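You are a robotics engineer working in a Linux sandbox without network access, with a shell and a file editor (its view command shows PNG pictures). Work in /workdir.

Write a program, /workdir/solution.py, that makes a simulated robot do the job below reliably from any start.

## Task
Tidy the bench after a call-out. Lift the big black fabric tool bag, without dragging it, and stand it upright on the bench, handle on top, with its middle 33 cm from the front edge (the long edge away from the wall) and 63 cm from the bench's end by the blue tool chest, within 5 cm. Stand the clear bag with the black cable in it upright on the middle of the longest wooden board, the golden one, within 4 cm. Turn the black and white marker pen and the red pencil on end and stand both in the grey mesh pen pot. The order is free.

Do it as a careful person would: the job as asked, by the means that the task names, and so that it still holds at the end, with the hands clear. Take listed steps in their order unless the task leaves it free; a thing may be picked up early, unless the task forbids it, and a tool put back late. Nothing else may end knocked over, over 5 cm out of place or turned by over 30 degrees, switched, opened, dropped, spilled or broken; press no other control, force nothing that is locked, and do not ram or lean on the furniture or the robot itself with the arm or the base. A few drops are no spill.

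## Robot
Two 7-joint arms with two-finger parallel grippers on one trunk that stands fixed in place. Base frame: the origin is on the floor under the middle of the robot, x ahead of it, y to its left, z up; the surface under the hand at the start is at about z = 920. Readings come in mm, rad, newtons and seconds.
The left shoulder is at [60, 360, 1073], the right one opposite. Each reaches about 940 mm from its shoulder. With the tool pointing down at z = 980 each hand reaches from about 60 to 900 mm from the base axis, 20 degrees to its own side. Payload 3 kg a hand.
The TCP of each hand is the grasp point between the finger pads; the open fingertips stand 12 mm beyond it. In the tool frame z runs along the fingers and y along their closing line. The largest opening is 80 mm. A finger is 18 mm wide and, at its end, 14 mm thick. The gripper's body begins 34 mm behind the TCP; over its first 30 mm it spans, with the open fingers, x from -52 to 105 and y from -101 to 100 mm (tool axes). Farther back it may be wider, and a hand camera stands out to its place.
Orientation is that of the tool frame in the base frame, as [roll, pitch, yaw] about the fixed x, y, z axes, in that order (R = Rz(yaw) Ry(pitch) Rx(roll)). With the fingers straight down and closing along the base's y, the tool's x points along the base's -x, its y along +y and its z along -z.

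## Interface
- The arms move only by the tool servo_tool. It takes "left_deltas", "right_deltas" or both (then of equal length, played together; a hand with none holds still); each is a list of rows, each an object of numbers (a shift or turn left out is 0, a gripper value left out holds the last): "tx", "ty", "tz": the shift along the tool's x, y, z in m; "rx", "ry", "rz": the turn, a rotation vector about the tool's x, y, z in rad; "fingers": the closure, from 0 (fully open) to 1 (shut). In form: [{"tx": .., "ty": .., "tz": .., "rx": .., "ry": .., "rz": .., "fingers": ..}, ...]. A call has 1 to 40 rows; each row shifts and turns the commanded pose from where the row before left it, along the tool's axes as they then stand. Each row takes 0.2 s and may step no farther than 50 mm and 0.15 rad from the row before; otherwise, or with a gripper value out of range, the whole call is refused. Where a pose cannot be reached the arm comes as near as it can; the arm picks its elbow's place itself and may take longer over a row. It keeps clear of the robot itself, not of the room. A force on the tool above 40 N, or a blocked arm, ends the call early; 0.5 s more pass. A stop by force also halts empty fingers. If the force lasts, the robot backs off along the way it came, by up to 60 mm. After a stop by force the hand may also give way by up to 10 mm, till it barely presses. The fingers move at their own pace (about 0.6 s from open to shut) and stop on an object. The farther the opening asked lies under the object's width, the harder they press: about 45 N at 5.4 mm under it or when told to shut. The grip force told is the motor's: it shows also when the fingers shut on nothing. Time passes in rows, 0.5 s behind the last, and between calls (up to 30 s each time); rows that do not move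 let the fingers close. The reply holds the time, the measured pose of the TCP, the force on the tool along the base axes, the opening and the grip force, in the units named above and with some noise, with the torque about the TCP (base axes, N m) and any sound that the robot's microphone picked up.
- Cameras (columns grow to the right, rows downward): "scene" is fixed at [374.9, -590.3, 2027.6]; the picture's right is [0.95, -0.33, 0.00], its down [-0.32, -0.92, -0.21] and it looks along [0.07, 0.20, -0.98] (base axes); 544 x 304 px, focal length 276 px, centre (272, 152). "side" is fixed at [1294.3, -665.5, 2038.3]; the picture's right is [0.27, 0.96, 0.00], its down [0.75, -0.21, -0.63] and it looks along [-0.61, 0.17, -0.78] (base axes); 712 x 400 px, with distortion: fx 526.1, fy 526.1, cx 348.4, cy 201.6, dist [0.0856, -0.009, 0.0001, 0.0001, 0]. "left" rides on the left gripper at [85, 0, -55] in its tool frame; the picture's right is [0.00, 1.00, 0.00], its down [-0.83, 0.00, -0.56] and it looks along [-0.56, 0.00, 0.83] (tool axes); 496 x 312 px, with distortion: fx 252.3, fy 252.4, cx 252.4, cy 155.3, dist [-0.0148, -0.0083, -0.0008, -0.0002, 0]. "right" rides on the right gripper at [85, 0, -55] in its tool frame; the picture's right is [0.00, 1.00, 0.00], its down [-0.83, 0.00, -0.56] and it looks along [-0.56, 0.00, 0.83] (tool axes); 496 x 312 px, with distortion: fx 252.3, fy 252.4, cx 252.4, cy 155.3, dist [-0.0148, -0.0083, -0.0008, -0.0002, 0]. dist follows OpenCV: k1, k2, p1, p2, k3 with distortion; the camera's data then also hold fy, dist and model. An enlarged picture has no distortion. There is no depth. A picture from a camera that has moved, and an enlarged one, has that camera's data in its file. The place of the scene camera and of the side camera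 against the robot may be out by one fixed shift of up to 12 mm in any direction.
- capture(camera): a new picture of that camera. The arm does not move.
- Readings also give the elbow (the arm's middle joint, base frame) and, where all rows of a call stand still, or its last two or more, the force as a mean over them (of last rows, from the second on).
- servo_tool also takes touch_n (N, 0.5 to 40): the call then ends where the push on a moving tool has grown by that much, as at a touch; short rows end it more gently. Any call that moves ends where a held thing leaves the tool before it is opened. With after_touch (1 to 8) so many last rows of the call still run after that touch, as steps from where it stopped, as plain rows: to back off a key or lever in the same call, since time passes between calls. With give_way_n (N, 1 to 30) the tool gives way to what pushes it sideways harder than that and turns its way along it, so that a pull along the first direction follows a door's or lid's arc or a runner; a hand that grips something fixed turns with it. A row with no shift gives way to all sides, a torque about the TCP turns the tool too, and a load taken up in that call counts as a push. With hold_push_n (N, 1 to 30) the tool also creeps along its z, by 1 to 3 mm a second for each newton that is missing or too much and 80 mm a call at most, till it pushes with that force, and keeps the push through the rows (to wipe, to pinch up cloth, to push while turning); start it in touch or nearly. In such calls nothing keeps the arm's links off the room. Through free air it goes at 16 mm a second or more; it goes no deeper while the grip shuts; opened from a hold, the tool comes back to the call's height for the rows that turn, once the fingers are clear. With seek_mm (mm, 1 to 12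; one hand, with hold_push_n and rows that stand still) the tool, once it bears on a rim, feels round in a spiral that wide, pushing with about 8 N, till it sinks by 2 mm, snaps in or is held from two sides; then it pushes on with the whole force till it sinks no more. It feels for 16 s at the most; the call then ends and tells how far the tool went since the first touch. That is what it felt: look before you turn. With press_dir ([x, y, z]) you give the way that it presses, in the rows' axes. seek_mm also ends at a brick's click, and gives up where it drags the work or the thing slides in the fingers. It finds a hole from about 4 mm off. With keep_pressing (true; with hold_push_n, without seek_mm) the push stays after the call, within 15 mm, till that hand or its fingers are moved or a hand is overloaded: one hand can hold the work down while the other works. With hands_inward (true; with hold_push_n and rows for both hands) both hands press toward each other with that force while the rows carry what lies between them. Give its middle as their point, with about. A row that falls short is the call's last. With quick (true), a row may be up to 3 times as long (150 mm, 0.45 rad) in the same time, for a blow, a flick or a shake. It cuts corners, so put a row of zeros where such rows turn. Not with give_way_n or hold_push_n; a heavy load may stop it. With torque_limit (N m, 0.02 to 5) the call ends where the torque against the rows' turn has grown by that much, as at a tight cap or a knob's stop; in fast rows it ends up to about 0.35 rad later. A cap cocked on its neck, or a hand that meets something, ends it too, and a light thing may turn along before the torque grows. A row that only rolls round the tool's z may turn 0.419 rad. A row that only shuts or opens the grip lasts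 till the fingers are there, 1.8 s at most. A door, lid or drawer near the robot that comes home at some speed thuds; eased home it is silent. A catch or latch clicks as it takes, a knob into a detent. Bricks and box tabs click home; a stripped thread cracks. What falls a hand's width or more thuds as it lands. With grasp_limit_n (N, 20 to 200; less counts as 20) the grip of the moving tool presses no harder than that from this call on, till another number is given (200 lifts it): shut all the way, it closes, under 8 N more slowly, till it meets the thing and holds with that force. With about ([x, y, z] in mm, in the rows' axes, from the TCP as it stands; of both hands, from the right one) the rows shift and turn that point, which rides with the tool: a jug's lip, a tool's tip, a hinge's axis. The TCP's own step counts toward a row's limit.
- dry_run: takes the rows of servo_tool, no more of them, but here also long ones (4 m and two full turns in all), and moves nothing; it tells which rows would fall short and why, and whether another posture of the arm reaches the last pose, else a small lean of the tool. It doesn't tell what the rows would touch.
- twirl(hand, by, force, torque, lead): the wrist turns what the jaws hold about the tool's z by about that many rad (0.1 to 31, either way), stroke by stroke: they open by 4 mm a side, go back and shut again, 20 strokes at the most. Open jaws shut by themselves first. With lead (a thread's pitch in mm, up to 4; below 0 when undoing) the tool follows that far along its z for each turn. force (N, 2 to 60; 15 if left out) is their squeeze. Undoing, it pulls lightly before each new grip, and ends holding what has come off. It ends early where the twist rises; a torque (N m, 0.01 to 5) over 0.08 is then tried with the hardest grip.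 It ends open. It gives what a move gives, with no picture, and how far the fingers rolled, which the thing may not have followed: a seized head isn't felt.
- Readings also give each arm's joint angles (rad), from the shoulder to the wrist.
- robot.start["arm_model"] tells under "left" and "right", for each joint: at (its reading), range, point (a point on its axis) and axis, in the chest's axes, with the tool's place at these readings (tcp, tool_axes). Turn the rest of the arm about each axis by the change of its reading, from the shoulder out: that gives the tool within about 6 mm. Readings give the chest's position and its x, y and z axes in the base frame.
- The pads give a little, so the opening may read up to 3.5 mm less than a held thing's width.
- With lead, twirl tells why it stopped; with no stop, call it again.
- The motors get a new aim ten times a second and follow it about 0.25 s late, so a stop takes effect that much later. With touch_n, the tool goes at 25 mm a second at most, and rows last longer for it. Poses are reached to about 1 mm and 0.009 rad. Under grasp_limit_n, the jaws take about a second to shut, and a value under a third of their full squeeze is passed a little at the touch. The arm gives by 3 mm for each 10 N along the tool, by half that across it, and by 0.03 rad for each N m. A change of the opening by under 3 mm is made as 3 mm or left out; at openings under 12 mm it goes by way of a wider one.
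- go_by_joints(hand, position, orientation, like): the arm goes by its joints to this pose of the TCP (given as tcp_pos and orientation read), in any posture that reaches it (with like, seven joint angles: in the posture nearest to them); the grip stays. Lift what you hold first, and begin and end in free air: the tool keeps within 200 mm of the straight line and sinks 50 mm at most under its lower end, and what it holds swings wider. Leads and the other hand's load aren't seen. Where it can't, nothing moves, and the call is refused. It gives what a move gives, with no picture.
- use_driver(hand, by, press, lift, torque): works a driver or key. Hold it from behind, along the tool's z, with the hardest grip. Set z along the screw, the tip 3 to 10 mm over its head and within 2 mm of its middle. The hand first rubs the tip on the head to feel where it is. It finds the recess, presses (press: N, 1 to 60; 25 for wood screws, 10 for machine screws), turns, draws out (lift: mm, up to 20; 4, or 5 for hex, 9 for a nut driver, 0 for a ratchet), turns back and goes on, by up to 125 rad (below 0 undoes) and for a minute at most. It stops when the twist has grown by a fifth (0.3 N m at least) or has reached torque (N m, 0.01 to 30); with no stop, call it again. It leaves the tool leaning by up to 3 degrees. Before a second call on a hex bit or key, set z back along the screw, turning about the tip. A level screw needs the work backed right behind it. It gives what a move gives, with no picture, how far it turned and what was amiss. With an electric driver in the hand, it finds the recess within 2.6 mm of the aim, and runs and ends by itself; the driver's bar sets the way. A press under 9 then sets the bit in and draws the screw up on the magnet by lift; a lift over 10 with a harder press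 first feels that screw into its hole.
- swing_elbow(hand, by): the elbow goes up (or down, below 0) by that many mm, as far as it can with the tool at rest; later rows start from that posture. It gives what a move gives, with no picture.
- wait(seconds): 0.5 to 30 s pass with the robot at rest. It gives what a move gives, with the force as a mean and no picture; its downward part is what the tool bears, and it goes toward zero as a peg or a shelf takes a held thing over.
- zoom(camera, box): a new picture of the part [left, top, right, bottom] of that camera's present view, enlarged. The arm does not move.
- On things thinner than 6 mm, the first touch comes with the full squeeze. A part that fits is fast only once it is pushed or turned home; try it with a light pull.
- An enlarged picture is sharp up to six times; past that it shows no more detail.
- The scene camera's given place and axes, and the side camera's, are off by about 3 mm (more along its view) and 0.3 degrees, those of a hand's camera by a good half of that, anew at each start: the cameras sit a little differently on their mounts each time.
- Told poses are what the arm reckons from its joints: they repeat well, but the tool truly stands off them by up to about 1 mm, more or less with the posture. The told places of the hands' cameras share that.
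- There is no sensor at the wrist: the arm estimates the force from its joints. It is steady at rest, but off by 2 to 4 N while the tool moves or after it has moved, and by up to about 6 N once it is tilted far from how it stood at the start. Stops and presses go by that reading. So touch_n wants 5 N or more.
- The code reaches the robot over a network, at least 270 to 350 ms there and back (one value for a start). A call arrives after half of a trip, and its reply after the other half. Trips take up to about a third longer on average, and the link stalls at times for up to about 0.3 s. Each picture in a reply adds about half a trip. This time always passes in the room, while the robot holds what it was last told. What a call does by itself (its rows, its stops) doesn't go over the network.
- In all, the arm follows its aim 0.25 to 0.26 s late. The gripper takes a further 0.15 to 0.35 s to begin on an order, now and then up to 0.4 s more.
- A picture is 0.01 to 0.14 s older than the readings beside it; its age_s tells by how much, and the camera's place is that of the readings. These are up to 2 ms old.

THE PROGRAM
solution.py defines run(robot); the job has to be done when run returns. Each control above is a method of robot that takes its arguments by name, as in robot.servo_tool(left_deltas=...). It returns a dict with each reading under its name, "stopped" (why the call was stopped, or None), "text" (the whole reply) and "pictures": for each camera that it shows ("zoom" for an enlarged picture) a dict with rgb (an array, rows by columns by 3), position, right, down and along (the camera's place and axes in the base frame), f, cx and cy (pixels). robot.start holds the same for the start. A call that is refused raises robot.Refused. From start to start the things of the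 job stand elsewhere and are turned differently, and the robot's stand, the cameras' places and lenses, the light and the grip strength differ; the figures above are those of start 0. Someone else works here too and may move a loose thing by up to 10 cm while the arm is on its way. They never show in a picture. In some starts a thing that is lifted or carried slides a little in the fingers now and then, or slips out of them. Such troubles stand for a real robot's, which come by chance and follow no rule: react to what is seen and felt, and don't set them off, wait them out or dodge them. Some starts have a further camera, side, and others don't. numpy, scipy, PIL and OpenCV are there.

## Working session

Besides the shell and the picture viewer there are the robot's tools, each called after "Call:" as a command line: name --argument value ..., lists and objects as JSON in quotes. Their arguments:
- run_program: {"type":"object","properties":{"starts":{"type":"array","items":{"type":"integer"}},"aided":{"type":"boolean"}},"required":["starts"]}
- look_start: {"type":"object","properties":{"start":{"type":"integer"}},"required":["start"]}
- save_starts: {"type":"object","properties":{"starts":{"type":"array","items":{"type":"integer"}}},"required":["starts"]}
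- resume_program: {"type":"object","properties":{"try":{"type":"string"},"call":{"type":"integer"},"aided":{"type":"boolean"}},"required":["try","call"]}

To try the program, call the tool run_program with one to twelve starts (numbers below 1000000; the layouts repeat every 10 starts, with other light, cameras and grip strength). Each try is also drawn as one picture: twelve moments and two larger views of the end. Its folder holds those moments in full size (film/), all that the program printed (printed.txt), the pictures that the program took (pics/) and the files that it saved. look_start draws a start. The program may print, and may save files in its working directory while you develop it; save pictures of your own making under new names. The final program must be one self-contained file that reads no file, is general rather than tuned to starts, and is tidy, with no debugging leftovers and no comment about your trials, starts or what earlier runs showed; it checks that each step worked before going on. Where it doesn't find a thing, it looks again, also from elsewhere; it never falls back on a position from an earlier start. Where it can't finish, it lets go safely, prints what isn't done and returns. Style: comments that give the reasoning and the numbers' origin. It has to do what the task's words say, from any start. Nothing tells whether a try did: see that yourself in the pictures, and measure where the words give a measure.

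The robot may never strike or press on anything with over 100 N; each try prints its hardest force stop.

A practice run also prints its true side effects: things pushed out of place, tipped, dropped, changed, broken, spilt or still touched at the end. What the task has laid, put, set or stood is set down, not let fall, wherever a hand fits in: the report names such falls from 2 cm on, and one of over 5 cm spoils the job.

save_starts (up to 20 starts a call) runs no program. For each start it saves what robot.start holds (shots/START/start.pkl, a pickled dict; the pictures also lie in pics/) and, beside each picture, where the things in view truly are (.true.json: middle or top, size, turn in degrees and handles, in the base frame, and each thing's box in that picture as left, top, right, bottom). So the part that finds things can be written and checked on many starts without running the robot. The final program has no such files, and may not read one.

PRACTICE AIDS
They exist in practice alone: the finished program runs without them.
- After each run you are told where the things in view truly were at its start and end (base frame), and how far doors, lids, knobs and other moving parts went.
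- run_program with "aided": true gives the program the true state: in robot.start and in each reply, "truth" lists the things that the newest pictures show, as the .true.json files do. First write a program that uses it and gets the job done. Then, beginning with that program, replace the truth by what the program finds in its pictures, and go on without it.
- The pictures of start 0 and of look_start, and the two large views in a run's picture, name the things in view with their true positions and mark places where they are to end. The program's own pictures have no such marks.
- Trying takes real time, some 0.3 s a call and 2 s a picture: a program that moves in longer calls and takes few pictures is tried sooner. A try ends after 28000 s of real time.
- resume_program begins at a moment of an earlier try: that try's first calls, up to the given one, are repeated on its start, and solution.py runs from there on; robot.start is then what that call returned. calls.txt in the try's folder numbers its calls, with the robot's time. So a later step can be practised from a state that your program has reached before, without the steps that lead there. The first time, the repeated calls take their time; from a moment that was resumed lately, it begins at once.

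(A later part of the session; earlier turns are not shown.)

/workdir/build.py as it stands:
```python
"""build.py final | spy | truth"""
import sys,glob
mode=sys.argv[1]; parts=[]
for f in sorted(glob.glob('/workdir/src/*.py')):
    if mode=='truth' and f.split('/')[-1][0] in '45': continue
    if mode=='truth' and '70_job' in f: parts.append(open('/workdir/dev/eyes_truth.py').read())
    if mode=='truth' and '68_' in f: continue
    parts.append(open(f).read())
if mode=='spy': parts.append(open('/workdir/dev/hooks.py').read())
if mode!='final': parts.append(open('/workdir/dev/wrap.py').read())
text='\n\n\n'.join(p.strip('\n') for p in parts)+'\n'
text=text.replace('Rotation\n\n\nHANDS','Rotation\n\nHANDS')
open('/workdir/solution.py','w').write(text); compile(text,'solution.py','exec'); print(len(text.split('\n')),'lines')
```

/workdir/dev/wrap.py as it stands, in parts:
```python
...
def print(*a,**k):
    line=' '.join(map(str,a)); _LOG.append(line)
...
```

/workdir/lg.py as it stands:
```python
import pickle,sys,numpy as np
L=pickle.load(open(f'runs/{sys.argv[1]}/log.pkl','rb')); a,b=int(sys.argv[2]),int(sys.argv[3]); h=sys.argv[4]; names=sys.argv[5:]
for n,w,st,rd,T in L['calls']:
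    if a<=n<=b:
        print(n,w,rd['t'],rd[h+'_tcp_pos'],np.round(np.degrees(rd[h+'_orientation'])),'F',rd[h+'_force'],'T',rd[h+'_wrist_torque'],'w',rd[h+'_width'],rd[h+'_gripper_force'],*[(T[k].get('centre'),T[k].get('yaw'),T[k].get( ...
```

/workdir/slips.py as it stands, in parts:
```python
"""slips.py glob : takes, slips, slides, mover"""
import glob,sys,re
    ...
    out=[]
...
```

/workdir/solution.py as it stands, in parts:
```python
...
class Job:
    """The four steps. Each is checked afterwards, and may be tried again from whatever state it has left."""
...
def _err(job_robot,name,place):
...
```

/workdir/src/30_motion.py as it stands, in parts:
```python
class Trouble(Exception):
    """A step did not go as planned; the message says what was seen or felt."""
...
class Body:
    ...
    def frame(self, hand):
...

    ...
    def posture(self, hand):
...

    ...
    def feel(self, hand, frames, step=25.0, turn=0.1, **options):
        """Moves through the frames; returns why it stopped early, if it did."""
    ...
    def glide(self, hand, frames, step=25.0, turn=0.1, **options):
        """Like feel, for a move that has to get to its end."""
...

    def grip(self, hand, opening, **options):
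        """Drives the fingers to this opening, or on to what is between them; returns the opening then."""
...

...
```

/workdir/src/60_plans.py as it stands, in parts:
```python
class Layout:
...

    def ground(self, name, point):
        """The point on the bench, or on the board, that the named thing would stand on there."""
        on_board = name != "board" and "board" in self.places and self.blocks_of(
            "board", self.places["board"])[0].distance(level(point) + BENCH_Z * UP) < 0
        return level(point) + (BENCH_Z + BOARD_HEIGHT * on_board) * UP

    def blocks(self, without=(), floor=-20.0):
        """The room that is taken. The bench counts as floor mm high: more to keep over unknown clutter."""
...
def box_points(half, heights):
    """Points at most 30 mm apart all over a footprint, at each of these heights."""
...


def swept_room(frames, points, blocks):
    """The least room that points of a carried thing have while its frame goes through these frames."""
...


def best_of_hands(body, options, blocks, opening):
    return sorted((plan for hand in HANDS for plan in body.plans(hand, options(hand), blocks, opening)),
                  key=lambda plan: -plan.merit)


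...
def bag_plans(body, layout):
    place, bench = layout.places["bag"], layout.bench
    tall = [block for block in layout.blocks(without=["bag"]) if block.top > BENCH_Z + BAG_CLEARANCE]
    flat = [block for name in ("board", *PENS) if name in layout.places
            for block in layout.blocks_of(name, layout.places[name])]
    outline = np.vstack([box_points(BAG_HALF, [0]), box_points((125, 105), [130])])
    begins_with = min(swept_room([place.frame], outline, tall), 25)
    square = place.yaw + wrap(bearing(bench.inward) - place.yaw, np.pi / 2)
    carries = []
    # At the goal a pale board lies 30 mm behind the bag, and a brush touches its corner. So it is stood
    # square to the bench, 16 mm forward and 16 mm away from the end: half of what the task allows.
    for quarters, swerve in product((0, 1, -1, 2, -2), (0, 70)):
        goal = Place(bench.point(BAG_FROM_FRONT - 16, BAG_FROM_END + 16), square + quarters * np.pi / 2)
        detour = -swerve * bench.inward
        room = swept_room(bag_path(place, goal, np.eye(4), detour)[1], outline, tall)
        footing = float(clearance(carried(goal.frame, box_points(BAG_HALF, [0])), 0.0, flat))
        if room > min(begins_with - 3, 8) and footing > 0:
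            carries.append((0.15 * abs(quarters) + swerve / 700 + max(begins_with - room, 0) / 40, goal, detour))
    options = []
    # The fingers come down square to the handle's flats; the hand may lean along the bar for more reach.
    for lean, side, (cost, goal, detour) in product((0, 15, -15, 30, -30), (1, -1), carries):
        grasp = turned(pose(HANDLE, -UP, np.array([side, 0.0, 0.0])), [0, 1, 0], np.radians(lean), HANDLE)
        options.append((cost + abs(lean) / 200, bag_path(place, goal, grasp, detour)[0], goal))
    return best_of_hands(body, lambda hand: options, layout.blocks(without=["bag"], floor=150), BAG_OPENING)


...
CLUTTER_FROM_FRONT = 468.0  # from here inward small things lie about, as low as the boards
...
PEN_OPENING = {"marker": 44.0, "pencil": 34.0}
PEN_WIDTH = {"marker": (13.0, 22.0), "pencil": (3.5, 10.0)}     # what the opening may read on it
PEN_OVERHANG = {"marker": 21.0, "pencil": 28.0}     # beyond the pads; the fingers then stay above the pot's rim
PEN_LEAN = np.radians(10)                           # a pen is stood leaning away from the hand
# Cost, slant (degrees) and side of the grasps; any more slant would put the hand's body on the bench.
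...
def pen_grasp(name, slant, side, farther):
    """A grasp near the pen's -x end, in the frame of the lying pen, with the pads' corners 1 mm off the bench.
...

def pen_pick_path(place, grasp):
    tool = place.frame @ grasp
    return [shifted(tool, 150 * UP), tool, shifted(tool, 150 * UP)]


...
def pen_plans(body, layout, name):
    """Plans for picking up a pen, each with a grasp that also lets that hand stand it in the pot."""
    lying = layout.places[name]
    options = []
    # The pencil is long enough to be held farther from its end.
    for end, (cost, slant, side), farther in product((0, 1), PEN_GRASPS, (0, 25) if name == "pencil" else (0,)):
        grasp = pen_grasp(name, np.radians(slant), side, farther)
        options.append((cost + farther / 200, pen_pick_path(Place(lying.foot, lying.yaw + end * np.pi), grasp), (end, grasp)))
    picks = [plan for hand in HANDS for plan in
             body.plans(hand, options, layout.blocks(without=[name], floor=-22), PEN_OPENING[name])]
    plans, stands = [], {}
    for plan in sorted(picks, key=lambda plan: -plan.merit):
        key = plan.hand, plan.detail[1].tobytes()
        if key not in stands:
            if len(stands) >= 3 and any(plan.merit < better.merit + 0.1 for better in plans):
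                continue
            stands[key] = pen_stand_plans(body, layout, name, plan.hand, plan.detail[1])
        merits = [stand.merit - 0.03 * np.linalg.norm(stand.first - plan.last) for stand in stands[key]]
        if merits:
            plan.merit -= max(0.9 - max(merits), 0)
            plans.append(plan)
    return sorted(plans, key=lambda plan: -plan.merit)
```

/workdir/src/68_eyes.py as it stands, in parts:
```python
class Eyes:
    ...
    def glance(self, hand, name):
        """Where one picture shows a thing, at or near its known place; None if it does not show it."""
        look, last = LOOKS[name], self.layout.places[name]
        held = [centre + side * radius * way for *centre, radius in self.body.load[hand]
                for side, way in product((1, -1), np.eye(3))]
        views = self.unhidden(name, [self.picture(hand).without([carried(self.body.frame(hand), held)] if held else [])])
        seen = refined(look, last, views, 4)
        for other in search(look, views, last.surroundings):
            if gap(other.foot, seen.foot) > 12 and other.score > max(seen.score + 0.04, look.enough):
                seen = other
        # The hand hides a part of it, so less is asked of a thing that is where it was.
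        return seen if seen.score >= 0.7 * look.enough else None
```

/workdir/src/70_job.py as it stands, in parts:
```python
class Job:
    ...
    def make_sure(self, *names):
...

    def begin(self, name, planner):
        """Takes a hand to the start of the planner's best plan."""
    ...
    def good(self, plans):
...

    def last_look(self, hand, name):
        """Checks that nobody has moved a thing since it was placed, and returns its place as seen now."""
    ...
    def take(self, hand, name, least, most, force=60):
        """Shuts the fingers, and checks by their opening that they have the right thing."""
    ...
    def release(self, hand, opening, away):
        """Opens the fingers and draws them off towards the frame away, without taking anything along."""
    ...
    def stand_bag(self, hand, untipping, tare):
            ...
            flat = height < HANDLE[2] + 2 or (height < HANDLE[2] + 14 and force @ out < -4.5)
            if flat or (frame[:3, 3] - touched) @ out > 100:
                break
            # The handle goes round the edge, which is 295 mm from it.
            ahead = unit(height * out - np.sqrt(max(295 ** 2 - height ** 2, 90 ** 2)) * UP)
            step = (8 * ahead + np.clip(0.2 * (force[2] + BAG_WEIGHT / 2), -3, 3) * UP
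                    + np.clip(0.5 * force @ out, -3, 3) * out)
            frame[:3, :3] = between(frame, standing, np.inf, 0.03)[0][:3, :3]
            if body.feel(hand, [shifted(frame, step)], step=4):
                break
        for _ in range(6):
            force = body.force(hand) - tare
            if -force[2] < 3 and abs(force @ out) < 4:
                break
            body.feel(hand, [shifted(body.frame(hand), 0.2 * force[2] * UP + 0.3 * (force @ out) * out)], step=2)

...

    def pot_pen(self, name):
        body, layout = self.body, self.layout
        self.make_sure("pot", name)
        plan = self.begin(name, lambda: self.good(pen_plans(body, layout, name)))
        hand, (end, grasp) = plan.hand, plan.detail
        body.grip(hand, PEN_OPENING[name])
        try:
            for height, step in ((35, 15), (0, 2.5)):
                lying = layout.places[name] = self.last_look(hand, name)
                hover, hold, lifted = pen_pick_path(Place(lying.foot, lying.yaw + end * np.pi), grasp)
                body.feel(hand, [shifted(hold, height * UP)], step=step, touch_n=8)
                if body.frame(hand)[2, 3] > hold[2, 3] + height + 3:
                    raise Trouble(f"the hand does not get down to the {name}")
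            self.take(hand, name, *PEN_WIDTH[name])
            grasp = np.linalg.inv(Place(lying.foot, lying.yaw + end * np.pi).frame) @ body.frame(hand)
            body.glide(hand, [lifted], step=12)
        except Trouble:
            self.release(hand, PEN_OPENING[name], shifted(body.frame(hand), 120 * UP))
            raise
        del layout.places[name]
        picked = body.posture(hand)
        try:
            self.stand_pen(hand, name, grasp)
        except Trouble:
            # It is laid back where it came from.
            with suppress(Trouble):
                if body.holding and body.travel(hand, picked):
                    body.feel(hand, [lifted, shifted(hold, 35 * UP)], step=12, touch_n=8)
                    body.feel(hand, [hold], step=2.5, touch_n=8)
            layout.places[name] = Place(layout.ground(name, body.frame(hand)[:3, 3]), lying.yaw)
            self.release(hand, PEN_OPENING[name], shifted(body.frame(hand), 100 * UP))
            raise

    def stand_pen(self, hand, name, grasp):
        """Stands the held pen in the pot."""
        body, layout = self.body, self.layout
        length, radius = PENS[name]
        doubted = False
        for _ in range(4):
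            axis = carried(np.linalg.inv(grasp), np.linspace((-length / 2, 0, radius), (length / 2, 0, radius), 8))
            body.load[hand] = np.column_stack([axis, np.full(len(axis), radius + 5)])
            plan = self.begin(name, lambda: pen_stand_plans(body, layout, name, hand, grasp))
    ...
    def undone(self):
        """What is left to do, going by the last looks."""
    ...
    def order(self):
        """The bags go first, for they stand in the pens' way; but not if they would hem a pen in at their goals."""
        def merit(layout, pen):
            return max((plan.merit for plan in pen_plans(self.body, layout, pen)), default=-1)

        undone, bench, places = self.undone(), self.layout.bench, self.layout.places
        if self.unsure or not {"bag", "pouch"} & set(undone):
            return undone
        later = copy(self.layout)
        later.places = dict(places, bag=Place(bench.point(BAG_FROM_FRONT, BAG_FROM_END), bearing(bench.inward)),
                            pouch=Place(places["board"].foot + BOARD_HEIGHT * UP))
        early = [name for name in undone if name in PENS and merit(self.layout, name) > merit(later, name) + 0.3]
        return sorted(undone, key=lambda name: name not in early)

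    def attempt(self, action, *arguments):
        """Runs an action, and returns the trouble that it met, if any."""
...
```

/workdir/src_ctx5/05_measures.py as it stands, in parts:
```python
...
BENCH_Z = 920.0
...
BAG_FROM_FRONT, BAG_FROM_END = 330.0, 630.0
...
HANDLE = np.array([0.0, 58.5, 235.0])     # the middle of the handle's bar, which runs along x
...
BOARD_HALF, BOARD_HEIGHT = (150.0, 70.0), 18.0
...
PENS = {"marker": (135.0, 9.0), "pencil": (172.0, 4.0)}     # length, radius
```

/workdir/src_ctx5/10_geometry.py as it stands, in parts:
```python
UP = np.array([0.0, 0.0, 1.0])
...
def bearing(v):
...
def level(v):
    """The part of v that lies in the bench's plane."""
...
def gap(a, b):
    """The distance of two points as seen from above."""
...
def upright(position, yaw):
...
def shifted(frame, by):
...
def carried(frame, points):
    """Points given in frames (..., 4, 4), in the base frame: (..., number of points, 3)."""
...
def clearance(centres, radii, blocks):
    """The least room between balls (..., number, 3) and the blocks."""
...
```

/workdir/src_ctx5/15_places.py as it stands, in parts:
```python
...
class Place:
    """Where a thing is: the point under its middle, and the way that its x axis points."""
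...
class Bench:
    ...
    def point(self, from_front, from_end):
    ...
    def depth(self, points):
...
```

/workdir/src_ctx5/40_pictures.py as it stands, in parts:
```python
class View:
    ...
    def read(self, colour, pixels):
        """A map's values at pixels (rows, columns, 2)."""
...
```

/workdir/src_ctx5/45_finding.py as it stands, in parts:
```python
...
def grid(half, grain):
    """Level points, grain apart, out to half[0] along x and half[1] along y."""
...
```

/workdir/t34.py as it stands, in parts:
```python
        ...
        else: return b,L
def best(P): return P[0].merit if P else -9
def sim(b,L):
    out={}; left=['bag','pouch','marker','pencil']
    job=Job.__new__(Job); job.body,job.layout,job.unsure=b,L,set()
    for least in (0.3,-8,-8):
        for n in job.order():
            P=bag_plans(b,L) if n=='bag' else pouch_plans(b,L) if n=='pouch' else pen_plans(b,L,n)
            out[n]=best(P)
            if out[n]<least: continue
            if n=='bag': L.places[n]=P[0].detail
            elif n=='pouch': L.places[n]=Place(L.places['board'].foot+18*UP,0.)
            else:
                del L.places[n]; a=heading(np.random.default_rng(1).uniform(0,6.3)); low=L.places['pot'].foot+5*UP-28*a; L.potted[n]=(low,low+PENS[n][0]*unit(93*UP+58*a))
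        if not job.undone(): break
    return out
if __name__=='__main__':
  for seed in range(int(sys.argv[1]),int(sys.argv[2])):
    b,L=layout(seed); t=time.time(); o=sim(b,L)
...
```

View /workdir/v/a.png

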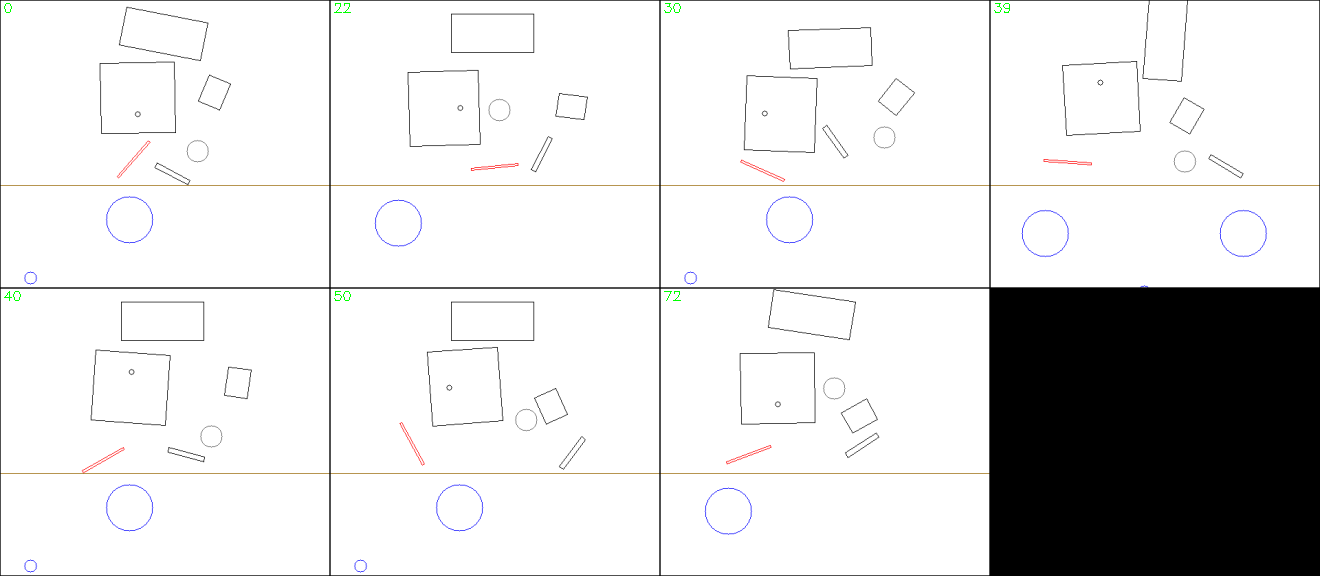

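```bash
cd /workdir; cat > ed.py <<'E'
def sub(p,pairs):
    s=open(p).read()
    for a,b in pairs:
        assert s.count(a)==1,(p,a,s.count(a))
        s=s.replace(a,b)
    open(p,'w').write(s)
def cut(p,a,b,new):
    s=open(p).read(); i=s.index(a); j=s.index(b,i) if b else len(s); open(p,'w').write(s[:i]+new+s[j:])
E
python - <<'E'
from ed import *
sub('src/60_plans.py',[
('''        if room > min(begins_with - 3, 8) and footing > 0:
            carries.append((0.15 * abs(quarters) + swerve / 700 + max(begins_with - room, 0) / 40, goal, detour))
''','''        # The outline is a box round a crumpled shape, so as a last resort it may overlap other things a little.
        tight = room < min(begins_with - 3, 8) or footing < 0
        if min(room, footing) > -20:
            cost = 0.15 * abs(quarters) + swerve / 700 + max(begins_with - room, 0) / 40 + 0.7 * tight
            carries.append((cost, goal, detour))
'''),
('''    def ground(self''','''    def supposing(self, **places):
        """A copy with these things in other places."""
        layout = copy(self)
        layout.places = dict(self.places, **places)
        return layout

    def ground(self'''),
('''def best_of_hands(''','''def best_merit(plans):
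    return max((plan.merit for plan in plans), default=-np.inf)


def best_of_hands('''),
('''def pen_pick_path(place, grasp):
    tool = place.frame @ grasp
''','''def pen_pick_path(place, end, grasp):
    """The tool's key frames for picking up a lying pen; with end 1 the grasp counts from its other end."""
    tool = upright(place.foot, place.yaw + end * np.pi) @ grasp
'''),
('''options.append((cost + farther / 200, pen_pick_path(Place(lying.foot, lying.yaw + end * np.pi), grasp), (end, grasp)))''',
 '''options.append((cost + farther / 200, pen_pick_path(lying, end, grasp), (end, grasp, None)))'''),
('''            plan.merit -= max(0.9 - max(merits), 0)
            plans.append(plan)
    return sorted(plans, key=lambda plan: -plan.merit)
''','''            plan.merit -= max(0.9 - max(merits), 0)
            plans.append(plan)
    return plans


def pen_shift_plans(body, layout, name):
    """Plans for taking a pen anywhere along its length, and laying it where it can then be taken by its end."""
    lying, (length, radius) = layout.places[name], PENS[name]
    others = layout.blocks(without=[name], floor=-100)
    outline, hemming = box_points((length / 2, radius), [0]), others + [arm.column for arm in body.arms.values()]
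    goals = []
    for shift, turn in product(grid((180, 180), 60).reshape(-1, 3), np.radians([0, 45, -45, 90, -90])):
        goal = Place(level(lying.foot + shift) + BENCH_Z * UP, lying.yaw + turn)
        ends = carried(goal.frame, outline)
        depths = layout.bench.depth(ends)
        if (40 < depths.min() and depths.max() < CLUTTER_FROM_FRONT - 40 and clearance(ends, 0.0, others) > 30
                and swept_room(shifted(np.array([lying.frame, goal.frame]), 140 * UP), outline, others) > 10):
            # The more room there is at the hand's height, the likelier the place is to do.
            room = float(clearance(ends + 110 * UP, 0.0, hemming[1:]))
            goals.append((np.linalg.norm(shift) / 1000 + abs(turn) / 15 - min(room, 180) / 300, goal))
    options = []
    for _, goal in sorted(goals, key=lambda pair: pair[0])[:24:3]:
        merit = best_merit(pen_plans(body, layout.supposing(**{name: goal}), name))
        # It counts for 0.7 less than the pick that it makes room for, since the pen is handled twice.
        for end, slant, side, farther in product((0, 1), (0, 20, 40), (1, -1), (0, 25, length / 2 - PEN_OVERHANG[name])):
            grasp = pen_grasp(name, np.radians(slant), side, farther)
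            path = pen_pick_path(lying, end, grasp) + pen_pick_path(goal, end, grasp)
            options += [(1.7 - merit, path, (end, grasp, goal))] if merit > 0.3 else []
    return best_of_hands(body, lambda hand: options, layout.blocks(without=[name], floor=-22), PEN_OPENING[name])
'''),
])
cut('src/70_job.py','    def pot_pen','    def stand_pen','''    def pot_pen(self, name):
        """Picks up a pen and stands it in the pot; or, if it lies too awkwardly for that, lays it down elsewhere."""
        body, layout = self.body, self.layout

        def planner():
            plans = pen_plans(body, layout, name)
            if self.least_merit < 0 and best_merit(plans) < 0:
                plans += pen_shift_plans(body, layout, name)
            return self.good(plans)

        self.make_sure("pot", name)
        plan = self.begin(name, planner)
        hand, (end, grasp, elsewhere) = plan.hand, plan.detail
        lying, grasp = self.pick_pen(hand, name, end, grasp)
        picked = body.posture(hand)
        if elsewhere:
            self.lay_pen(hand, name, elsewhere, end, grasp)
            return
        try:
            self.stand_pen(hand, name, grasp)
        except Trouble:
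            if body.holding:
                self.attempt(body.travel, hand, picked)
            self.lay_pen(hand, name, lying, end, grasp)
            raise

    def pick_pen(self, hand, name, end, grasp):
        """Takes a pen from above, looking twice on the way down; returns where it lay, and the grasp that came of it."""
        body, layout = self.body, self.layout
        body.grip(hand, PEN_OPENING[name])
        try:
            for height, step in ((35, 15), (0, 2.5)):
                lying = layout.places[name] = self.last_look(hand, name)
                _, hold, lifted = pen_pick_path(lying, end, grasp)
                body.feel(hand, [shifted(hold, height * UP)], step=step, touch_n=8)
                if body.frame(hand)[2, 3] > hold[2, 3] + height + 3:
                    raise Trouble(f"the hand does not get down to the {name}")
            self.take(hand, name, *PEN_WIDTH[name])
            grasp = grasp @ np.linalg.inv(hold) @ body.frame(hand)
            body.glide(hand, [lifted], step=12)
        except Trouble:
            self.release(hand, PEN_OPENING[name], shifted(body.frame(hand), 120 * UP))
            raise
        del layout.places[name]
        return lying, grasp

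    def lay_pen(self, hand, name, place, end, grasp):
        """Lays the pen down there, if it is still in the hand, and lets go."""
        body, layout = self.body, self.layout
        hover, hold, _ = pen_pick_path(place, end, grasp)
        with suppress(Trouble):
            if body.holding:
                body.feel(hand, [hover], step=12, turn=0.06)
                body.feel(hand, [shifted(hold, 35 * UP)], step=12, touch_n=8)
                body.feel(hand, [hold], step=2.5, touch_n=8)
        below = place.foot + body.frame(hand)[:3, 3] - hold[:3, 3]
        layout.places[name] = Place(layout.ground(name, below), place.yaw)
        self.release(hand, PEN_OPENING[name], shifted(body.frame(hand), 100 * UP))

''')
cut('src/70_job.py','        def merit(layout, pen):','        return sorted(undone','''        undone, bench, places = self.undone(), self.layout.bench, self.layout.places
        if self.unsure or not {"bag", "pouch"} & set(undone):
            return undone
        later = self.layout.supposing(bag=Place(bench.point(BAG_FROM_FRONT, BAG_FROM_END), bearing(bench.inward)),
                                      pouch=Place(places["board"].foot + BOARD_HEIGHT * UP))
        early = [name for name in undone if name in PENS and best_merit(pen_plans(self.body, self.layout, name))
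                 > best_merit(pen_plans(self.body, later, name)) + 0.3]
''')
sub('src/70_job.py',[
('''            if body.feel(hand, [shifted(frame, step)], step=4):''','''            step[2] = max(step[2], HANDLE[2] + 1 - height)
            if body.feel(hand, [shifted(frame, step)], step=4):'''),
])
sub('src/68_eyes.py',[('if gap(other.foot, seen.foot) > 12 and other.score','if 12 < gap(other.foot, last.foot) < 125 and other.score')])
sub('t34.py',[("else pen_plans(b,L,n)\n","else pen_plans(b,L,n)\n            if n in PENS and least<0 and best(P)<0:\n                t=time.time(); S=pen_shift_plans(b,L,n); print('   shift',n,round(best(P),2),'->',round(best(S),2),S and S[0].hand,f'{time.time()-t:.0f}s')\n                if best(S)>best(P): L.places[n]=S[0].detail[2]; P=pen_plans(b,L,n)\n"),
("def best(P): return P[0].merit if P else -9","def best(P): return max(best_merit(P),-9)"),
("for seed in range(int(sys.argv[1]),int(sys.argv[2])):","for seed in (range(int(sys.argv[2]),int(sys.argv[3])) if sys.argv[1]=='r' else map(int,sys.argv[1:])):")])
E
export OMP_NUM_THREADS=1 OPENBLAS_NUM_THREADS=1; (python t34.py 0 22 30 39 40 50 > v/r34a.txt 2>&1 &) ; python t34.py 72 2 15 19 29 34 45 47 > v/r34b.txt 2>&1; cat v/r34?.txt
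```

```text
   shift marker -9 -> -9 [] 7s
   shift marker -9 -> -9 [] 8s
0 bag  0.97 pouch  0.98 marker -9.00 pencil  0.98 FAIL 23s
22 bag -0.36 pouch  0.89 marker  0.98 pencil  0.62  9s
   shift pencil -9 -> -9 [] 12s
   shift pencil -9 -> -9 [] 11s
30 bag  0.98 pouch  0.98 marker  0.97 pencil -9.00 FAIL 32s
   shift marker -9 -> -0.21 right 17s
39 bag  0.97 pouch  0.92 marker  0.98 pencil  0.00  30s
   shift marker -9 -> -9 [] 9s
   shift pencil -9 -> -0.08 left 18s
   shift marker -9 -> -9 [] 10s
40 bag  0.97 pouch  0.98 marker -9.00 pencil  0.97 FAIL 44s
   shift pencil -9 -> -9 [] 0s
   shift pencil -9 -> -9 [] 0s
50 bag  0.98 pouch  0.96 marker  0.99 pencil -9.00 FAIL 11s
   shift pencil -9 -> -0.7 left 6s
72 bag  0.98 pouch  0.82 marker  0.98 pencil  0.79  18s
   shift pencil -0.27 -> 0.12 left 15s
2 bag  0.98 pouch  0.84 marker  0.98 pencil  0.87  34s
   shift marker -0.88 -> -0.08 right 13s
15 bag  0.97 pouch  0.85 marker  0.67 pencil  0.96  28s
   shift marker -0.21 -> -9 [] 0s
19 bag  0.95 pouch  0.82 marker -0.21 pencil  0.81  14s
   shift pencil -0.53 -> -0.53 right 7s
29 bag  0.96 pouch  0.85 marker  0.98 pencil  0.81  22s
   shift pencil -0.33 -> -0.04 left 15s
34 bag  0.90 pouch  0.73 marker  0.98 pencil  0.86  32s
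   shift marker -0.46 -> -0.07 left 13s
45 bag  0.98 pouch  0.83 marker  0.67 pencil  0.97  26s
   shift marker -1.41 -> -0.8 right 10s
47 bag  0.97 pouch  0.97 marker  0.68 pencil  0.77  19s
```

```bash
cd /workdir; python - <<'E'
from ed import *
cut('src/60_plans.py','def pen_shift_plans',None,'''def pen_shift_goals(body, layout, name):
    """Free places near a lying pen, the roomiest first."""
    lying, (length, radius) = layout.places[name], PENS[name]
    others = [block for block in layout.blocks(without=[name]) if block.top > BENCH_Z]
    outline, lifted = box_points((length / 2, radius), [0]), shifted(lying.frame, PEN_LIFT * UP)
    needed = min(swept_room([lifted], outline, others) - 3, 10)
    goals = []
    for shift, turn in product(grid((180, 180), 60).reshape(-1, 3), np.radians([0, 45, -45, 90, -90])):
        goal = Place(level(lying.foot + shift) + BENCH_Z * UP, lying.yaw + turn)
        points = carried(goal.frame, outline)
        depths = layout.bench.depth(points)
        if (40 < depths.min() and depths.max() < CLUTTER_FROM_FRONT - 40 and clearance(points, 0.0, others) > 30
                and swept_room([lifted, shifted(goal.frame, PEN_LIFT * UP)], outline, others) > needed):
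            # What counts is the room at the height of the hand's body.
            room = float(clearance(points + 110 * UP, 0.0, others + [arm.column for arm in body.arms.values()]))
            goals.append((np.linalg.norm(shift) / 1000 + abs(turn) / 15 - min(room, 180) / 300, goal))
    return [goal for _, goal in sorted(goals, key=lambda pair: pair[0])]


def pen_shift_plans(body, layout, name):
    """Plans for taking a pen anywhere along its length, and laying it where it can then be taken by its end."""
    options, to_middle = [], PENS[name][0] / 2 - PEN_OVERHANG[name]
    for goal in pen_shift_goals(body, layout, name)[:24:3]:
        merit = best_merit(pen_plans(body, layout.supposing(**{name: goal}), name))
        if merit < 0.3:
            continue
        for end, slant, side, farther in product((0, 1), (0, 20, 40), (1, -1), (0, to_middle / 2, to_middle)):
            grasp = pen_grasp(name, np.radians(slant), side, farther)
            path = pen_pick_path(layout.places[name], end, grasp) + pen_pick_path(goal, end, grasp)
            # It counts for 0.7 less than the plan that it makes room for, since the pen is handled twice.
            options.append((0.7 + (1 - merit) + 0.1 * (side < 0), path, (end, grasp, goal)))
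    return best_of_hands(body, lambda hand: options, layout.blocks(without=[name], floor=-22), PEN_OPENING[name])
''')
sub('src/60_plans.py',[('return [shifted(tool, 150 * UP), tool, shifted(tool, 150 * UP)]','return [shifted(tool, PEN_LIFT * UP), tool, shifted(tool, PEN_LIFT * UP)]'),
('PEN_LEAN = ','PEN_LIFT = 150.0                                    # from this high the camera sees as far as a pen may be moved\nPEN_LEAN = ')])
E
cat > dev/force_shift.py <<'E'
_pp=pen_plans; _real=[]; _shifted=set()
def pen_plans(body,layout,name):
    return [] if layout is body.layout and name not in _shifted else _pp(body,layout,name)
_lp=Job.lay_pen
def _l(self,hand,name,*a):
    _shifted.add(name); _lp(self,hand,name,*a); print(f'  c{self.body.robot.n} laid',name,_err(self.body.robot,name,self.layout.places[name]))
Job.lay_pen=_l
_ji=Job.__init__
def _i(self,r): _ji(self,r); self.least_merit=-np.inf
Job.__init__=_i
E
export OMP_NUM_THREADS=1 OPENBLAS_NUM_THREADS=1; python t34.py 50 19; python build.py spy; cat dev/force_shift.py >> solution.py
```

```text
   shift pencil -9 -> -9 [] 3s
   shift pencil -9 -> -9 [] 3s
50 bag  0.98 pouch  0.96 marker  0.99 pencil -9.00 FAIL 16s
   shift marker -0.21 -> -0.61 left 13s
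19 bag  0.95 pouch  0.82 marker -0.21 pencil  0.81  27s
1874 lines
```

Call:
run_program --starts '[7,4,9,1]' --aided true

```text
start 7: the program ran to its end; ended at 901 s after 405 calls; force stops 0; side effects: none; picture: runs/020_start7/film.png
truly, at the start (base frame, mm): packed tool bag middle [513.0, -290.0, 1042.0], turned -86.0 degrees; bench wing top top [670.0, -70.0, 920.0], turned -90.0 degrees; bagged cable middle [570.0, -584.0, 1020.0], turned -161.0 degrees; oak sign board middle [740.0, -380.0, 929.0], turned -90.0 degrees; marker pen middle [234.0, -655.0, 929.0], turned 7.0 degrees; pen pot middle [224.0, -559.0, 969.0], turned 155.0 degrees; pencil middle [308.0, -414.0, 924.0], turned -121.0 degrees; sponge middle [525.0, 165.0, 936.0]; bench brush middle [635.0, 190.0, 959.0], turned -88.0 degrees
truly, at the end (base frame, mm): packed tool bag middle [488.0, -87.0, 1042.0], turned -90.0 degrees; bench wing top top [670.0, -70.0, 920.0], turned -90.0 degrees; bagged cable middle [740.0, -380.0, 1038.0], turned -164.0 degrees; oak sign board middle [740.0, -380.0, 929.0], turned -90.0 degrees; marker pen middle [222.0, -543.0, 990.0], turned 95.0 degrees; pen pot middle [224.0, -559.0, 969.0], turned 155.0 degrees; pencil middle [235.0, -542.0, 997.0], turned -80.0 degrees
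truly, parts that move: spray bottle trigger turns from 0 (shut) to 20 (open) degrees: -0 at the start, -0 to -0 on the way, -0 at the end; letter c key slides from 0 (shut) to 2 (open) mm: -0 at the start, -0 to -0 on the way, -0 at the end; letter f key slides from 0 (shut) to 2 (open) mm: -0 at the start, -0 to -0 on the way, -0 at the end; escape key slides from 0 (shut) to 2 (open) mm: -0 at the start, -0 to -0 on the way, -0 at the end
Trouble: the pouch is sliding out of the fingers
Trouble: it has slipped out of the fingers
Trouble: it has slipped out of the fingers
All is done.
END bag off 32 tilt 0 | pouch off 0 tilt 0 [938.0, 1138.0] | marker off 16 tilt 70 z [923.0, 1057.0] | pencil off 20 tilt 89 z [923.0, 1071.0] | calls 405 pics 111 t 901.2 real 740

start 4: the program ran to its end; ended at 885 s after 399 calls; force stops 0; side effects: none; picture: runs/020_start4/film.png
truly, at the start (base frame, mm): packed tool bag middle [626.0, 311.0, 1042.0], turned -86.0 degrees; bench wing top top [820.0, 480.0, 920.0], turned -90.0 degrees; bagged cable middle [549.0, -110.0, 1020.0], turned -3.0 degrees; oak sign board middle [806.0, 55.0, 929.0], turned -6.0 degrees; marker pen middle [386.0, -67.0, 929.0], turned -78.0 degrees; pen pot middle [456.0, 67.0, 969.0], turned -107.0 degrees; pencil middle [390.0, 238.0, 924.0], turned -124.0 degrees
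truly, at the end (base frame, mm): packed tool bag middle [647.0, 466.0, 1042.0], turned -89.0 degrees; bench wing top top [820.0, 480.0, 920.0], turned -90.0 degrees; bagged cable middle [805.0, 56.0, 1038.0], turned -3.0 degrees; oak sign board middle [806.0, 55.0, 929.0], turned -6.0 degrees; marker pen middle [451.0, 84.0, 991.0], turned -62.0 degrees; pen pot middle [456.0, 67.0, 969.0], turned -107.0 degrees; pencil middle [457.0, 50.0, 995.0], turned 121.0 degrees
truly, parts that move: spray bottle trigger turns from 0 (shut) to 20 (open) degrees: -0 at the start, -0 to -0 on the way, -0 at the end
Trouble: it has slipped out of the fingers
Trouble: it has slipped out of the fingers
Trouble: it has slipped out of the fingers
Trouble: it has slipped out of the fingers
All is done.
END bag off 23 tilt 0 | pouch off 1 tilt 0 [938.0, 1138.0] | marker off 18 tilt 81 z [922.0, 1059.0] | pencil off 17 tilt 91 z [923.0, 1068.0] | calls 399 pics 94 t 884.4 real 718

start 9: the program ran to its end; ended at 755 s after 310 calls; force stops 0; side effects: none; picture: runs/020_start9/film.png
truly, at the start (base frame, mm): packed tool bag middle [508.0, 127.0, 1042.0], turned 87.0 degrees; bench wing top top [720.0, 280.0, 920.0], turned -90.0 degrees; bagged cable middle [607.0, -282.0, 1020.0], turned 119.0 degrees; oak sign board middle [778.0, -40.0, 929.0], turned -101.0 degrees; marker pen middle [275.0, -254.0, 929.0], turned 134.0 degrees; pen pot middle [414.0, -148.0, 969.0], turned 116.0 degrees; pencil middle [276.0, -6.0, 924.0], turned -58.0 degrees; spare collet middle [710.0, -280.0, 929.0], turned -90.0 degrees; maple plaque middle [790.0, 280.0, 929.0], turned -90.0 degrees
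truly, at the end (base frame, mm): packed tool bag middle [550.0, 260.0, 1042.0], turned 90.0 degrees; bench wing top top [720.0, 280.0, 920.0], turned -90.0 degrees; bagged cable middle [780.0, -35.0, 1038.0], turned 159.0 degrees; oak sign board middle [778.0, -40.0, 929.0], turned -101.0 degrees; marker pen middle [423.0, -166.0, 991.0], turned 109.0 degrees; pen pot middle [414.0, -148.0, 969.0], turned 116.0 degrees; pencil middle [429.0, -143.0, 995.0], turned -170.0 degrees
truly, parts that move: letter c key slides from 0 (shut) to 2 (open) mm: -0 at the start, -0 to -0 on the way, -0 at the end; spray bottle trigger turns from 0 (shut) to 20 (open) degrees: -0 at the start, -0 to -0 on the way, -0 at the end
Trouble: the pencil is no longer where it was seen
All is done.
END bag off 25 tilt 0 | pouch off 5 tilt 0 [938.0, 1138.0] | marker off 20 tilt 77 z [923.0, 1060.0] | pencil off 16 tilt 83 z [922.0, 1068.0] | calls 310 pics 76 t 754.6 real 639

start 1: the program ran to its end; ended at 600 s after 279 calls; force stops 0; side effects: none; picture: runs/020_start1/film.png
truly, at the start (base frame, mm): packed tool bag middle [496.0, 348.0, 1042.0], turned -93.0 degrees; bench wing top top [720.0, 480.0, 920.0], turned -90.0 degrees; bagged cable middle [621.0, 71.0, 1020.0], turned -178.0 degrees; oak sign board middle [790.0, 170.0, 929.0], turned -90.0 degrees; marker pen middle [405.0, -65.0, 929.0], turned -10.0 degrees; pen pot middle [443.0, 98.0, 969.0], turned -4.0 degrees; pencil middle [301.0, 418.0, 924.0], turned 72.0 degrees
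truly, at the end (base frame, mm): packed tool bag middle [543.0, 468.0, 1042.0], turned -90.0 degrees; bench wing top top [720.0, 480.0, 920.0], turned -90.0 degrees; bagged cable middle [790.0, 167.0, 1038.0], turned -178.0 degrees; oak sign board middle [790.0, 170.0, 929.0], turned -90.0 degrees; marker pen middle [461.0, 103.0, 990.0], turned 32.0 degrees; pen pot middle [443.0, 98.0, 969.0], turned -4.0 degrees; pencil middle [452.0, 116.0, 997.0], turned -159.0 degrees
truly, parts that move: spray bottle trigger turns from 0 (shut) to 20 (open) degrees: -0 at the start, -0 to -0 on the way, -0 at the end; letter c key slides from 0 (shut) to 2 (open) mm: -0 at the start, -0 to -0 on the way, -0 at the end; letter f key slides from 0 (shut) to 2 (open) mm: -0 at the start, -0 to -0 on the way, -0 at the end
All is done.
END bag off 25 tilt 0 | pouch off 3 tilt 0 [938.0, 1138.0] | marker off 19 tilt 71 z [923.0, 1057.0] | pencil off 20 tilt 60 z [922.0, 1071.0] | calls 279 pics 71 t 599.8 real 506
```

```bash
cd /workdir; python slips.py '020_*'; grep -v "examine\|survey" runs/020_start7/full.txt | cut -c1-170 | head -64; grep "laid\|begin" runs/020_start4/full.txt | cut -c1-100
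```

```text
020_start1 bag(25) pouch marker marker pencil pencil
020_start4 bag(32) SLIP64 bag(33) pouch marker marker SLIP204 marker SLIP229 marker slide pencil SLIP283 pencil pencil
020_start7 bag(24) pouch slide t0 [the pouch is sliding out of the] pouch marker marker SLIP212 pencil pencil SLIP332 pencil
020_start9 bag(39) pouch dry marker marker slide MOVED-pencil pencil pencil
  c20 bench goal error 4
  c57 begin bag right  merit 0.97 t=145
  c59 glance bag [-0,-1,-2° s0.40]
  c62 take bag's handle right w=12.5 F=24.5
  ~ call 66 servo_tool: bag moved [ 42.  -3. -42.] to [488.0, -87.0, 1042.0] yaw -90.0->-90.0 tilt 0 hand dist 183 t=169.4
  c97 begin pouch right  merit 0.97 t=218
  c98 glance pouch [3,-1,-1° s0.52]
  c100 glance pouch [4,-1,1° s0.54]
  c102 take pouch right w=65.0 F=20.0
  ~ call 103 pouch in hand [-2. -0. 91.] -> [  3.  -4. 101.] w 58.2
  ~ call 105 servo_tool: pouch moved [ 2. -4. -1.] to [569.0, -577.0, 1020.0] yaw -162.0->-162.0 tilt 0 hand dist 103 t=234.9
Trouble: the pouch is sliding out of the fingers
  c125 begin pouch right  merit 0.95 t=271
  c126 glance pouch [-3,-2,-2° s0.49]
  c128 glance pouch [-3,-2,-2° s0.45]
  c130 take pouch right w=66.2 F=18.8
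  c140 glance board [-2,4,0° s0.57]
  c163 begin marker right 40.0 merit -0.05 t=350
  c165 glance marker [-1,2,-0° s0.63]
  c167 glance marker [-0,2,0° s0.61]
  c169 take marker right w=19.5 F=25.4
  c176 laid marker -0,2,-1° s1.00
  c189 begin marker right 35.0 merit 0.98 t=416
  c191 glance marker [-1,2,-1° s0.65]
  c193 glance marker [-1,3,-1° s0.63]
  c195 take marker right w=19.5 F=25.0
  c200 begin marker right  merit 0.97 t=445
  c201 glance pot [-1,-1,0° s0.41]
  c204 glance pot [42,-39,0° s0.35]
  c208 begin marker right  merit 0.99 t=460
  c209 glance pot [-1,-2,0° s0.51]
  ~ call 212 servo_tool: marker moved [ -1.  10. -64.] to [224.0, -543.0, 990.0] yaw 91.0->92.0 tilt 69 hand dist 91 t=470.1
  ! call 212 servo_tool stopped: stopped in row 5 (right hand): the held thing left the tool; the commanded pose is now the measured one
  c215 laid marker -16,45,-85° s1.00
Trouble: it has slipped out of the fingers
  c273 sweep
  pen_in_pot marker s0.35 err [-3. -1. -3.] true off 14
  c299 begin pencil right 40.0 merit -0.24 t=688
  c301 glance pencil [4,1,1° s0.82]
  c303 glance pencil [7,1,1° s0.79]
  c305 take pencil right w=5.8 F=24.7
  ~ call 310 servo_tool: pencil moved [0. 0. 0.] to [429.0, -474.0, 924.0] yaw -120.0->-120.0 tilt 0 hand dist 14 t=720.1
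  c312 laid pencil 7,-1,-0° s1.00
  c324 begin pencil right 35.0 merit 0.99 t=744
  c326 glance pencil [6,1,-1° s0.76]
  c328 glance pencil [3,1,-1° s0.79]
  c330 take pencil right w=5.8 F=24.9
  ~ call 332 go_by_joints: pencil moved [ -23.  -57. -149.] to [406.0, -530.0, 924.0] yaw -122.0->-113.0 tilt 36 hand dist 241 t=764.4
  ! call 332 go_by_joints stopped: stopped (right hand): the held thing left the tool; the commanded pose is now the measured one
  ! call 332 text: ['heard: thud']
  c335 laid pencil 10,-8,-8° s1.00
Trouble: it has slipped out of the fingers
  c345 begin pencil right 35.0 merit 0.99 t=787
  c347 glance pencil [5,1,-0° s0.82]
  c349 glance pencil [7,1,0° s0.81]
  c351 take pencil right w=6.1 F=25.3
  c355 begin pencil right  merit 0.93 t=810
  c356 glance pot [-2,-2,0° s0.56]
  c359 glance pot [-2,1,0° s0.35]
  ~ call 362 servo_tool: pencil moved [-10.  10. -12.] to [235.0, -542.0, 997.0] yaw -92.0->-80.0 tilt 89 hand dist 66 t=827.2
  pen_in_pot pencil s0.68 err [ 1. -2. -1.] true off 17
  pen_in_pot marker s0.30 err [-4. -4. -4.] true off 14
  pen_in_pot pencil s0.38 err [-1.  3. -1.] true off 19
All is done.
  c56 begin bag left  merit 0.98 t=137
  c79 begin bag left  merit 0.99 t=183
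  c119 begin pouch left  merit 0.83 t=264
  c173 begin marker left 40.0 merit 0.25 t=373
  c186 laid marker -0,1,1° s1.00
  c197 begin marker left 35.0 merit 0.98 t=433
  c222 begin marker right 35.0 merit 0.98 t=491
  c245 begin marker right 35.0 merit 0.98 t=539
  c255 begin marker right  merit 0.99 t=565
  c276 begin pencil right -0.0 merit -0.01 t=619
  c301 begin pencil left 20.0 merit -0.03 t=680
  c314 laid pencil 4,-0,-0° s1.00
  c326 begin pencil left 22.0 merit 0.74 t=737
  c338 begin pencil left  merit 0.89 t=764
  c347 begin pencil left  merit 0.90 t=783
```

```bash
cd /workdir; python lg.py 020_start7 62 72 right bag | cut -c1-200; python lg.py 020_start7 82 88 right bag | cut -c1-200; echo; python lg.py 020_start4 60 68 left bag | cut -c1-200; grep "! call" runs/020_start7/full.txt runs/020_start4/full.txt | head -4 | cut -c1-200
```

```text
62 servo_tool 154.8 [571.5, -287.7, 1155.3] [-180.    0.  -86.] F [4.0, 0.4, 1.2] T [-0.13, -0.02, -0.1] w 12.5 24.5 ([513.0, -290.0, 1042.0], -86.0, 0, [920.0, 1165.0]) 
63 servo_tool 159.8 [531.1, -289.9, 1215.8] [-162.   -0.  -86.] F [0.5, 0.8, -24.5] T [-0.18, 0.2, -0.1] w 10.9 24.9 ([514.0, -290.0, 1089.0], -86.0, 19, [931.0, 1247.0]) 
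64 wait 161.3 [531.3, -289.7, 1215.7] [-162.   -0.  -86.] F [0.5, 0.7, -24.2] T [-0.06, 0.11, -0.08] w 10.9 25.6 ([514.0, -289.0, 1089.0], -86.0, 19, [931.0, 1248.0]) 
65 servo_tool 167.8 [462.7, -85.4, 1217.2] [-162.   -0.  -90.] F [1.6, -0.8, -23.6] T [0.02, 0.08, -0.04] w 10.9 25.0 ([446.0, -84.0, 1084.0], -90.0, 19, [926.0, 1241.0]) 
66 servo_tool 169.4 [461.4, -85.6, 1222.9] [-162.    0.  -90.] F [0.4, 0.2, 2.3] T [-0.09, 0.04, -0.09] w 0.0 19.6 ([488.0, -87.0, 1042.0], -90.0, 0, [920.0, 1165.0]) STOP
67 servo_tool 170.7 [470.4, -85.8, 1214.2] [-164.   -0.  -90.] F [-0.8, 0.6, 1.2] T [-0.13, 0.01, -0.04] w 0.0 19.8 ([488.0, -87.0, 1042.0], -90.0, 0, [920.0, 1165.0]) 
68 servo_tool 171.9 [477.3, -85.7, 1214.4] [-166.   -0.  -90.] F [-0.4, -0.4, 0.2] T [-0.02, 0.0, -0.03] w 0.0 19.6 ([488.0, -87.0, 1042.0], -90.0, 0, [920.0, 1165.0]) 
69 servo_tool 173.2 [484.9, -85.1, 1214.3] [-167.    0.  -90.] F [-0.3, -0.1, 1.4] T [-0.04, 0.04, -0.14] w 0.0 19.5 ([488.0, -87.0, 1042.0], -90.0, 0, [920.0, 1165.0]) 
70 servo_tool 174.5 [492.0, -85.9, 1215.1] [-169.    0.  -90.] F [-1.2, -0.3, 0.5] T [0.01, -0.02, -0.09] w 0.0 20.0 ([488.0, -87.0, 1042.0], -90.0, 0, [920.0, 1165.0]) 
71 servo_tool 175.7 [499.4, -85.1, 1215.0] [-170.    0.  -90.] F [-0.1, 0.5, 0.5] T [-0.04, 0.01, -0.14] w 0.0 19.9 ([488.0, -87.0, 1042.0], -90.0, 0, [920.0, 1165.0]) 
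72 servo_tool 177.0 [506.8, -86.0, 1215.9] [-172.   -0.  -90.] F [-0.9, 0.2, -0.5] T [-0.12, -0.02, -0.03] w 0.0 19.3 ([488.0, -87.0, 1042.0], -90.0, 0, [920.0, 1165.0]) 
82 servo_tool 191.0 [565.6, -85.9, 1251.9] [180.   0. -90.] F [0.2, 0.1, -1.5] T [-0.07, -0.01, -0.12] w 54.4 0.1 ([488.0, -87.0, 1042.0], -90.0, 0, [920.0, 1165.0]) 
83 servo_tool 192.7 [565.2, -86.3, 1288.6] [180.   0. -90.] F [0.1, 0.5, -0.1] T [-0.09, 0.13, -0.01] w 54.4 0.0 ([488.0, -87.0, 1042.0], -90.0, 0, [920.0, 1165.0]) 
84 servo_tool 194.2 [565.0, -86.1, 1288.7] [180.   0. -90.] F [0.0, 0.4, -0.4] T [-0.1, 0.14, 0.0] w 80.0 0.0 ([488.0, -87.0, 1042.0], -90.0, 0, [920.0, 1165.0]) 
85 go_by_joints 197.1 [494.9, -294.9, 1306.0] [-180.   11.  -90.] F [0.8, 0.2, 0.6] T [-0.14, 0.17, 0.15] w 80.0 0.0 ([488.0, -87.0, 1042.0], -90.0, 0, [920.0, 1165.0]) 
86 capture right 197.1 [494.9, -294.9, 1306.0] [-180.   11.  -90.] F [0.8, 0.2, 0.6] T [-0.14, 0.17, 0.15] w 80.0 0.0 ([488.0, -87.0, 1042.0], -90.0, 0, [920.0, 1165.0]) 
87 go_by_joints 200.1 [401.5, -236.8, 1325.2] [ 178.   12. -118.] F [2.1, 0.7, 2.0] T [-0.07, 0.34, -0.02] w 80.0 0.0 ([488.0, -87.0, 1042.0], -90.0, 0, [920.0, 1165.0]) 
88 go_by_joints 202.7 [312.7, -191.5, 1305.9] [-180.   11. -150.] F [1.2, 0.9, 1.0] T [-0.01, 0.13, -0.09] w 80.0 0.0 ([488.0, -87.0, 1042.0], -90.0, 0, [920.0, 1165.0]) 

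60 servo_tool 144.9 [684.6, 314.3, 1154.5] [-180.    0.   93.] F [0.1, -1.1, 1.1] T [0.27, 0.06, 0.24] w 44.1 0.0 ([626.0, 311.0, 1042.0], -86.0, 0, [920.0, 1165.0]) 
61 servo_tool 146.9 [684.5, 314.3, 1154.5] [-180.    0.   94.] F [1.7, -1.1, 0.7] T [0.34, 0.25, 0.39] w 11.0 32.5 ([626.0, 311.0, 1043.0], -86.0, 0, [920.0, 1165.0]) 
62 servo_tool 152.2 [646.3, 312.5, 1215.7] [162.   0.  93.] F [0.1, 0.5, -24.9] T [0.04, 0.0, 0.09] w 11.0 32.8 ([629.0, 313.0, 1090.0], -87.0, 19, [931.0, 1248.0]) 
63 wait 153.6 [646.4, 312.8, 1215.9] [162.   0.  93.] F [0.0, 0.2, -25.4] T [0.04, 0.02, 0.14] w 11.0 33.5 ([629.0, 313.0, 1090.0], -87.0, 20, [932.0, 1249.0]) 
64 servo_tool 157.7 [619.4, 438.1, 1218.7] [162.   0.  91.] F [-0.4, -0.4, 0.6] T [0.02, 0.01, 0.02] w 0.0 25.0 ([650.0, 427.0, 1043.0], -88.0, 0, [920.0, 1165.0]) STOP
65 servo_tool 159.4 [619.8, 438.3, 1218.6] [162.   0.  91.] F [-0.5, 0.0, 0.0] T [0.06, 0.09, 0.11] w 54.3 0.0 ([650.0, 427.0, 1042.0], -88.0, 0, [920.0, 1165.0]) 
66 servo_tool 161.6 [608.9, 438.8, 1251.7] [162.   0.  91.] F [0.7, 0.4, -0.8] T [-0.03, 0.06, 0.08] w 54.3 0.1 ([650.0, 427.0, 1042.0], -88.0, 0, [920.0, 1165.0]) 
67 servo_tool 163.1 [596.9, 437.8, 1284.9] [162.   0.  91.] F [-0.4, -0.2, -0.7] T [0.02, -0.08, 0.14] w 54.3 0.1 ([650.0, 427.0, 1042.0], -88.0, 0, [920.0, 1165.0]) 
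68 servo_tool 164.5 [597.0, 437.8, 1284.9] [162.   0.  91.] F [-0.5, -0.3, -0.2] T [0.04, -0.08, 0.15] w 80.2 0.0 ([650.0, 427.0, 1042.0], -88.0, 0, [920.0, 1165.0]) 
runs/020_start7/full.txt:  ! call 212 servo_tool stopped: stopped in row 5 (right hand): the held thing left the tool; the commanded pose is now the measured one
runs/020_start7/full.txt:  ! call 332 go_by_joints stopped: stopped (right hand): the held thing left the tool; the commanded pose is now the measured one
runs/020_start7/full.txt:  ! call 332 text: ['heard: thud']
runs/020_start4/full.txt:  ! call 64 servo_tool stopped: stopped in row 17 (left hand): the held thing left the tool; the commanded pose is now the measured one
```

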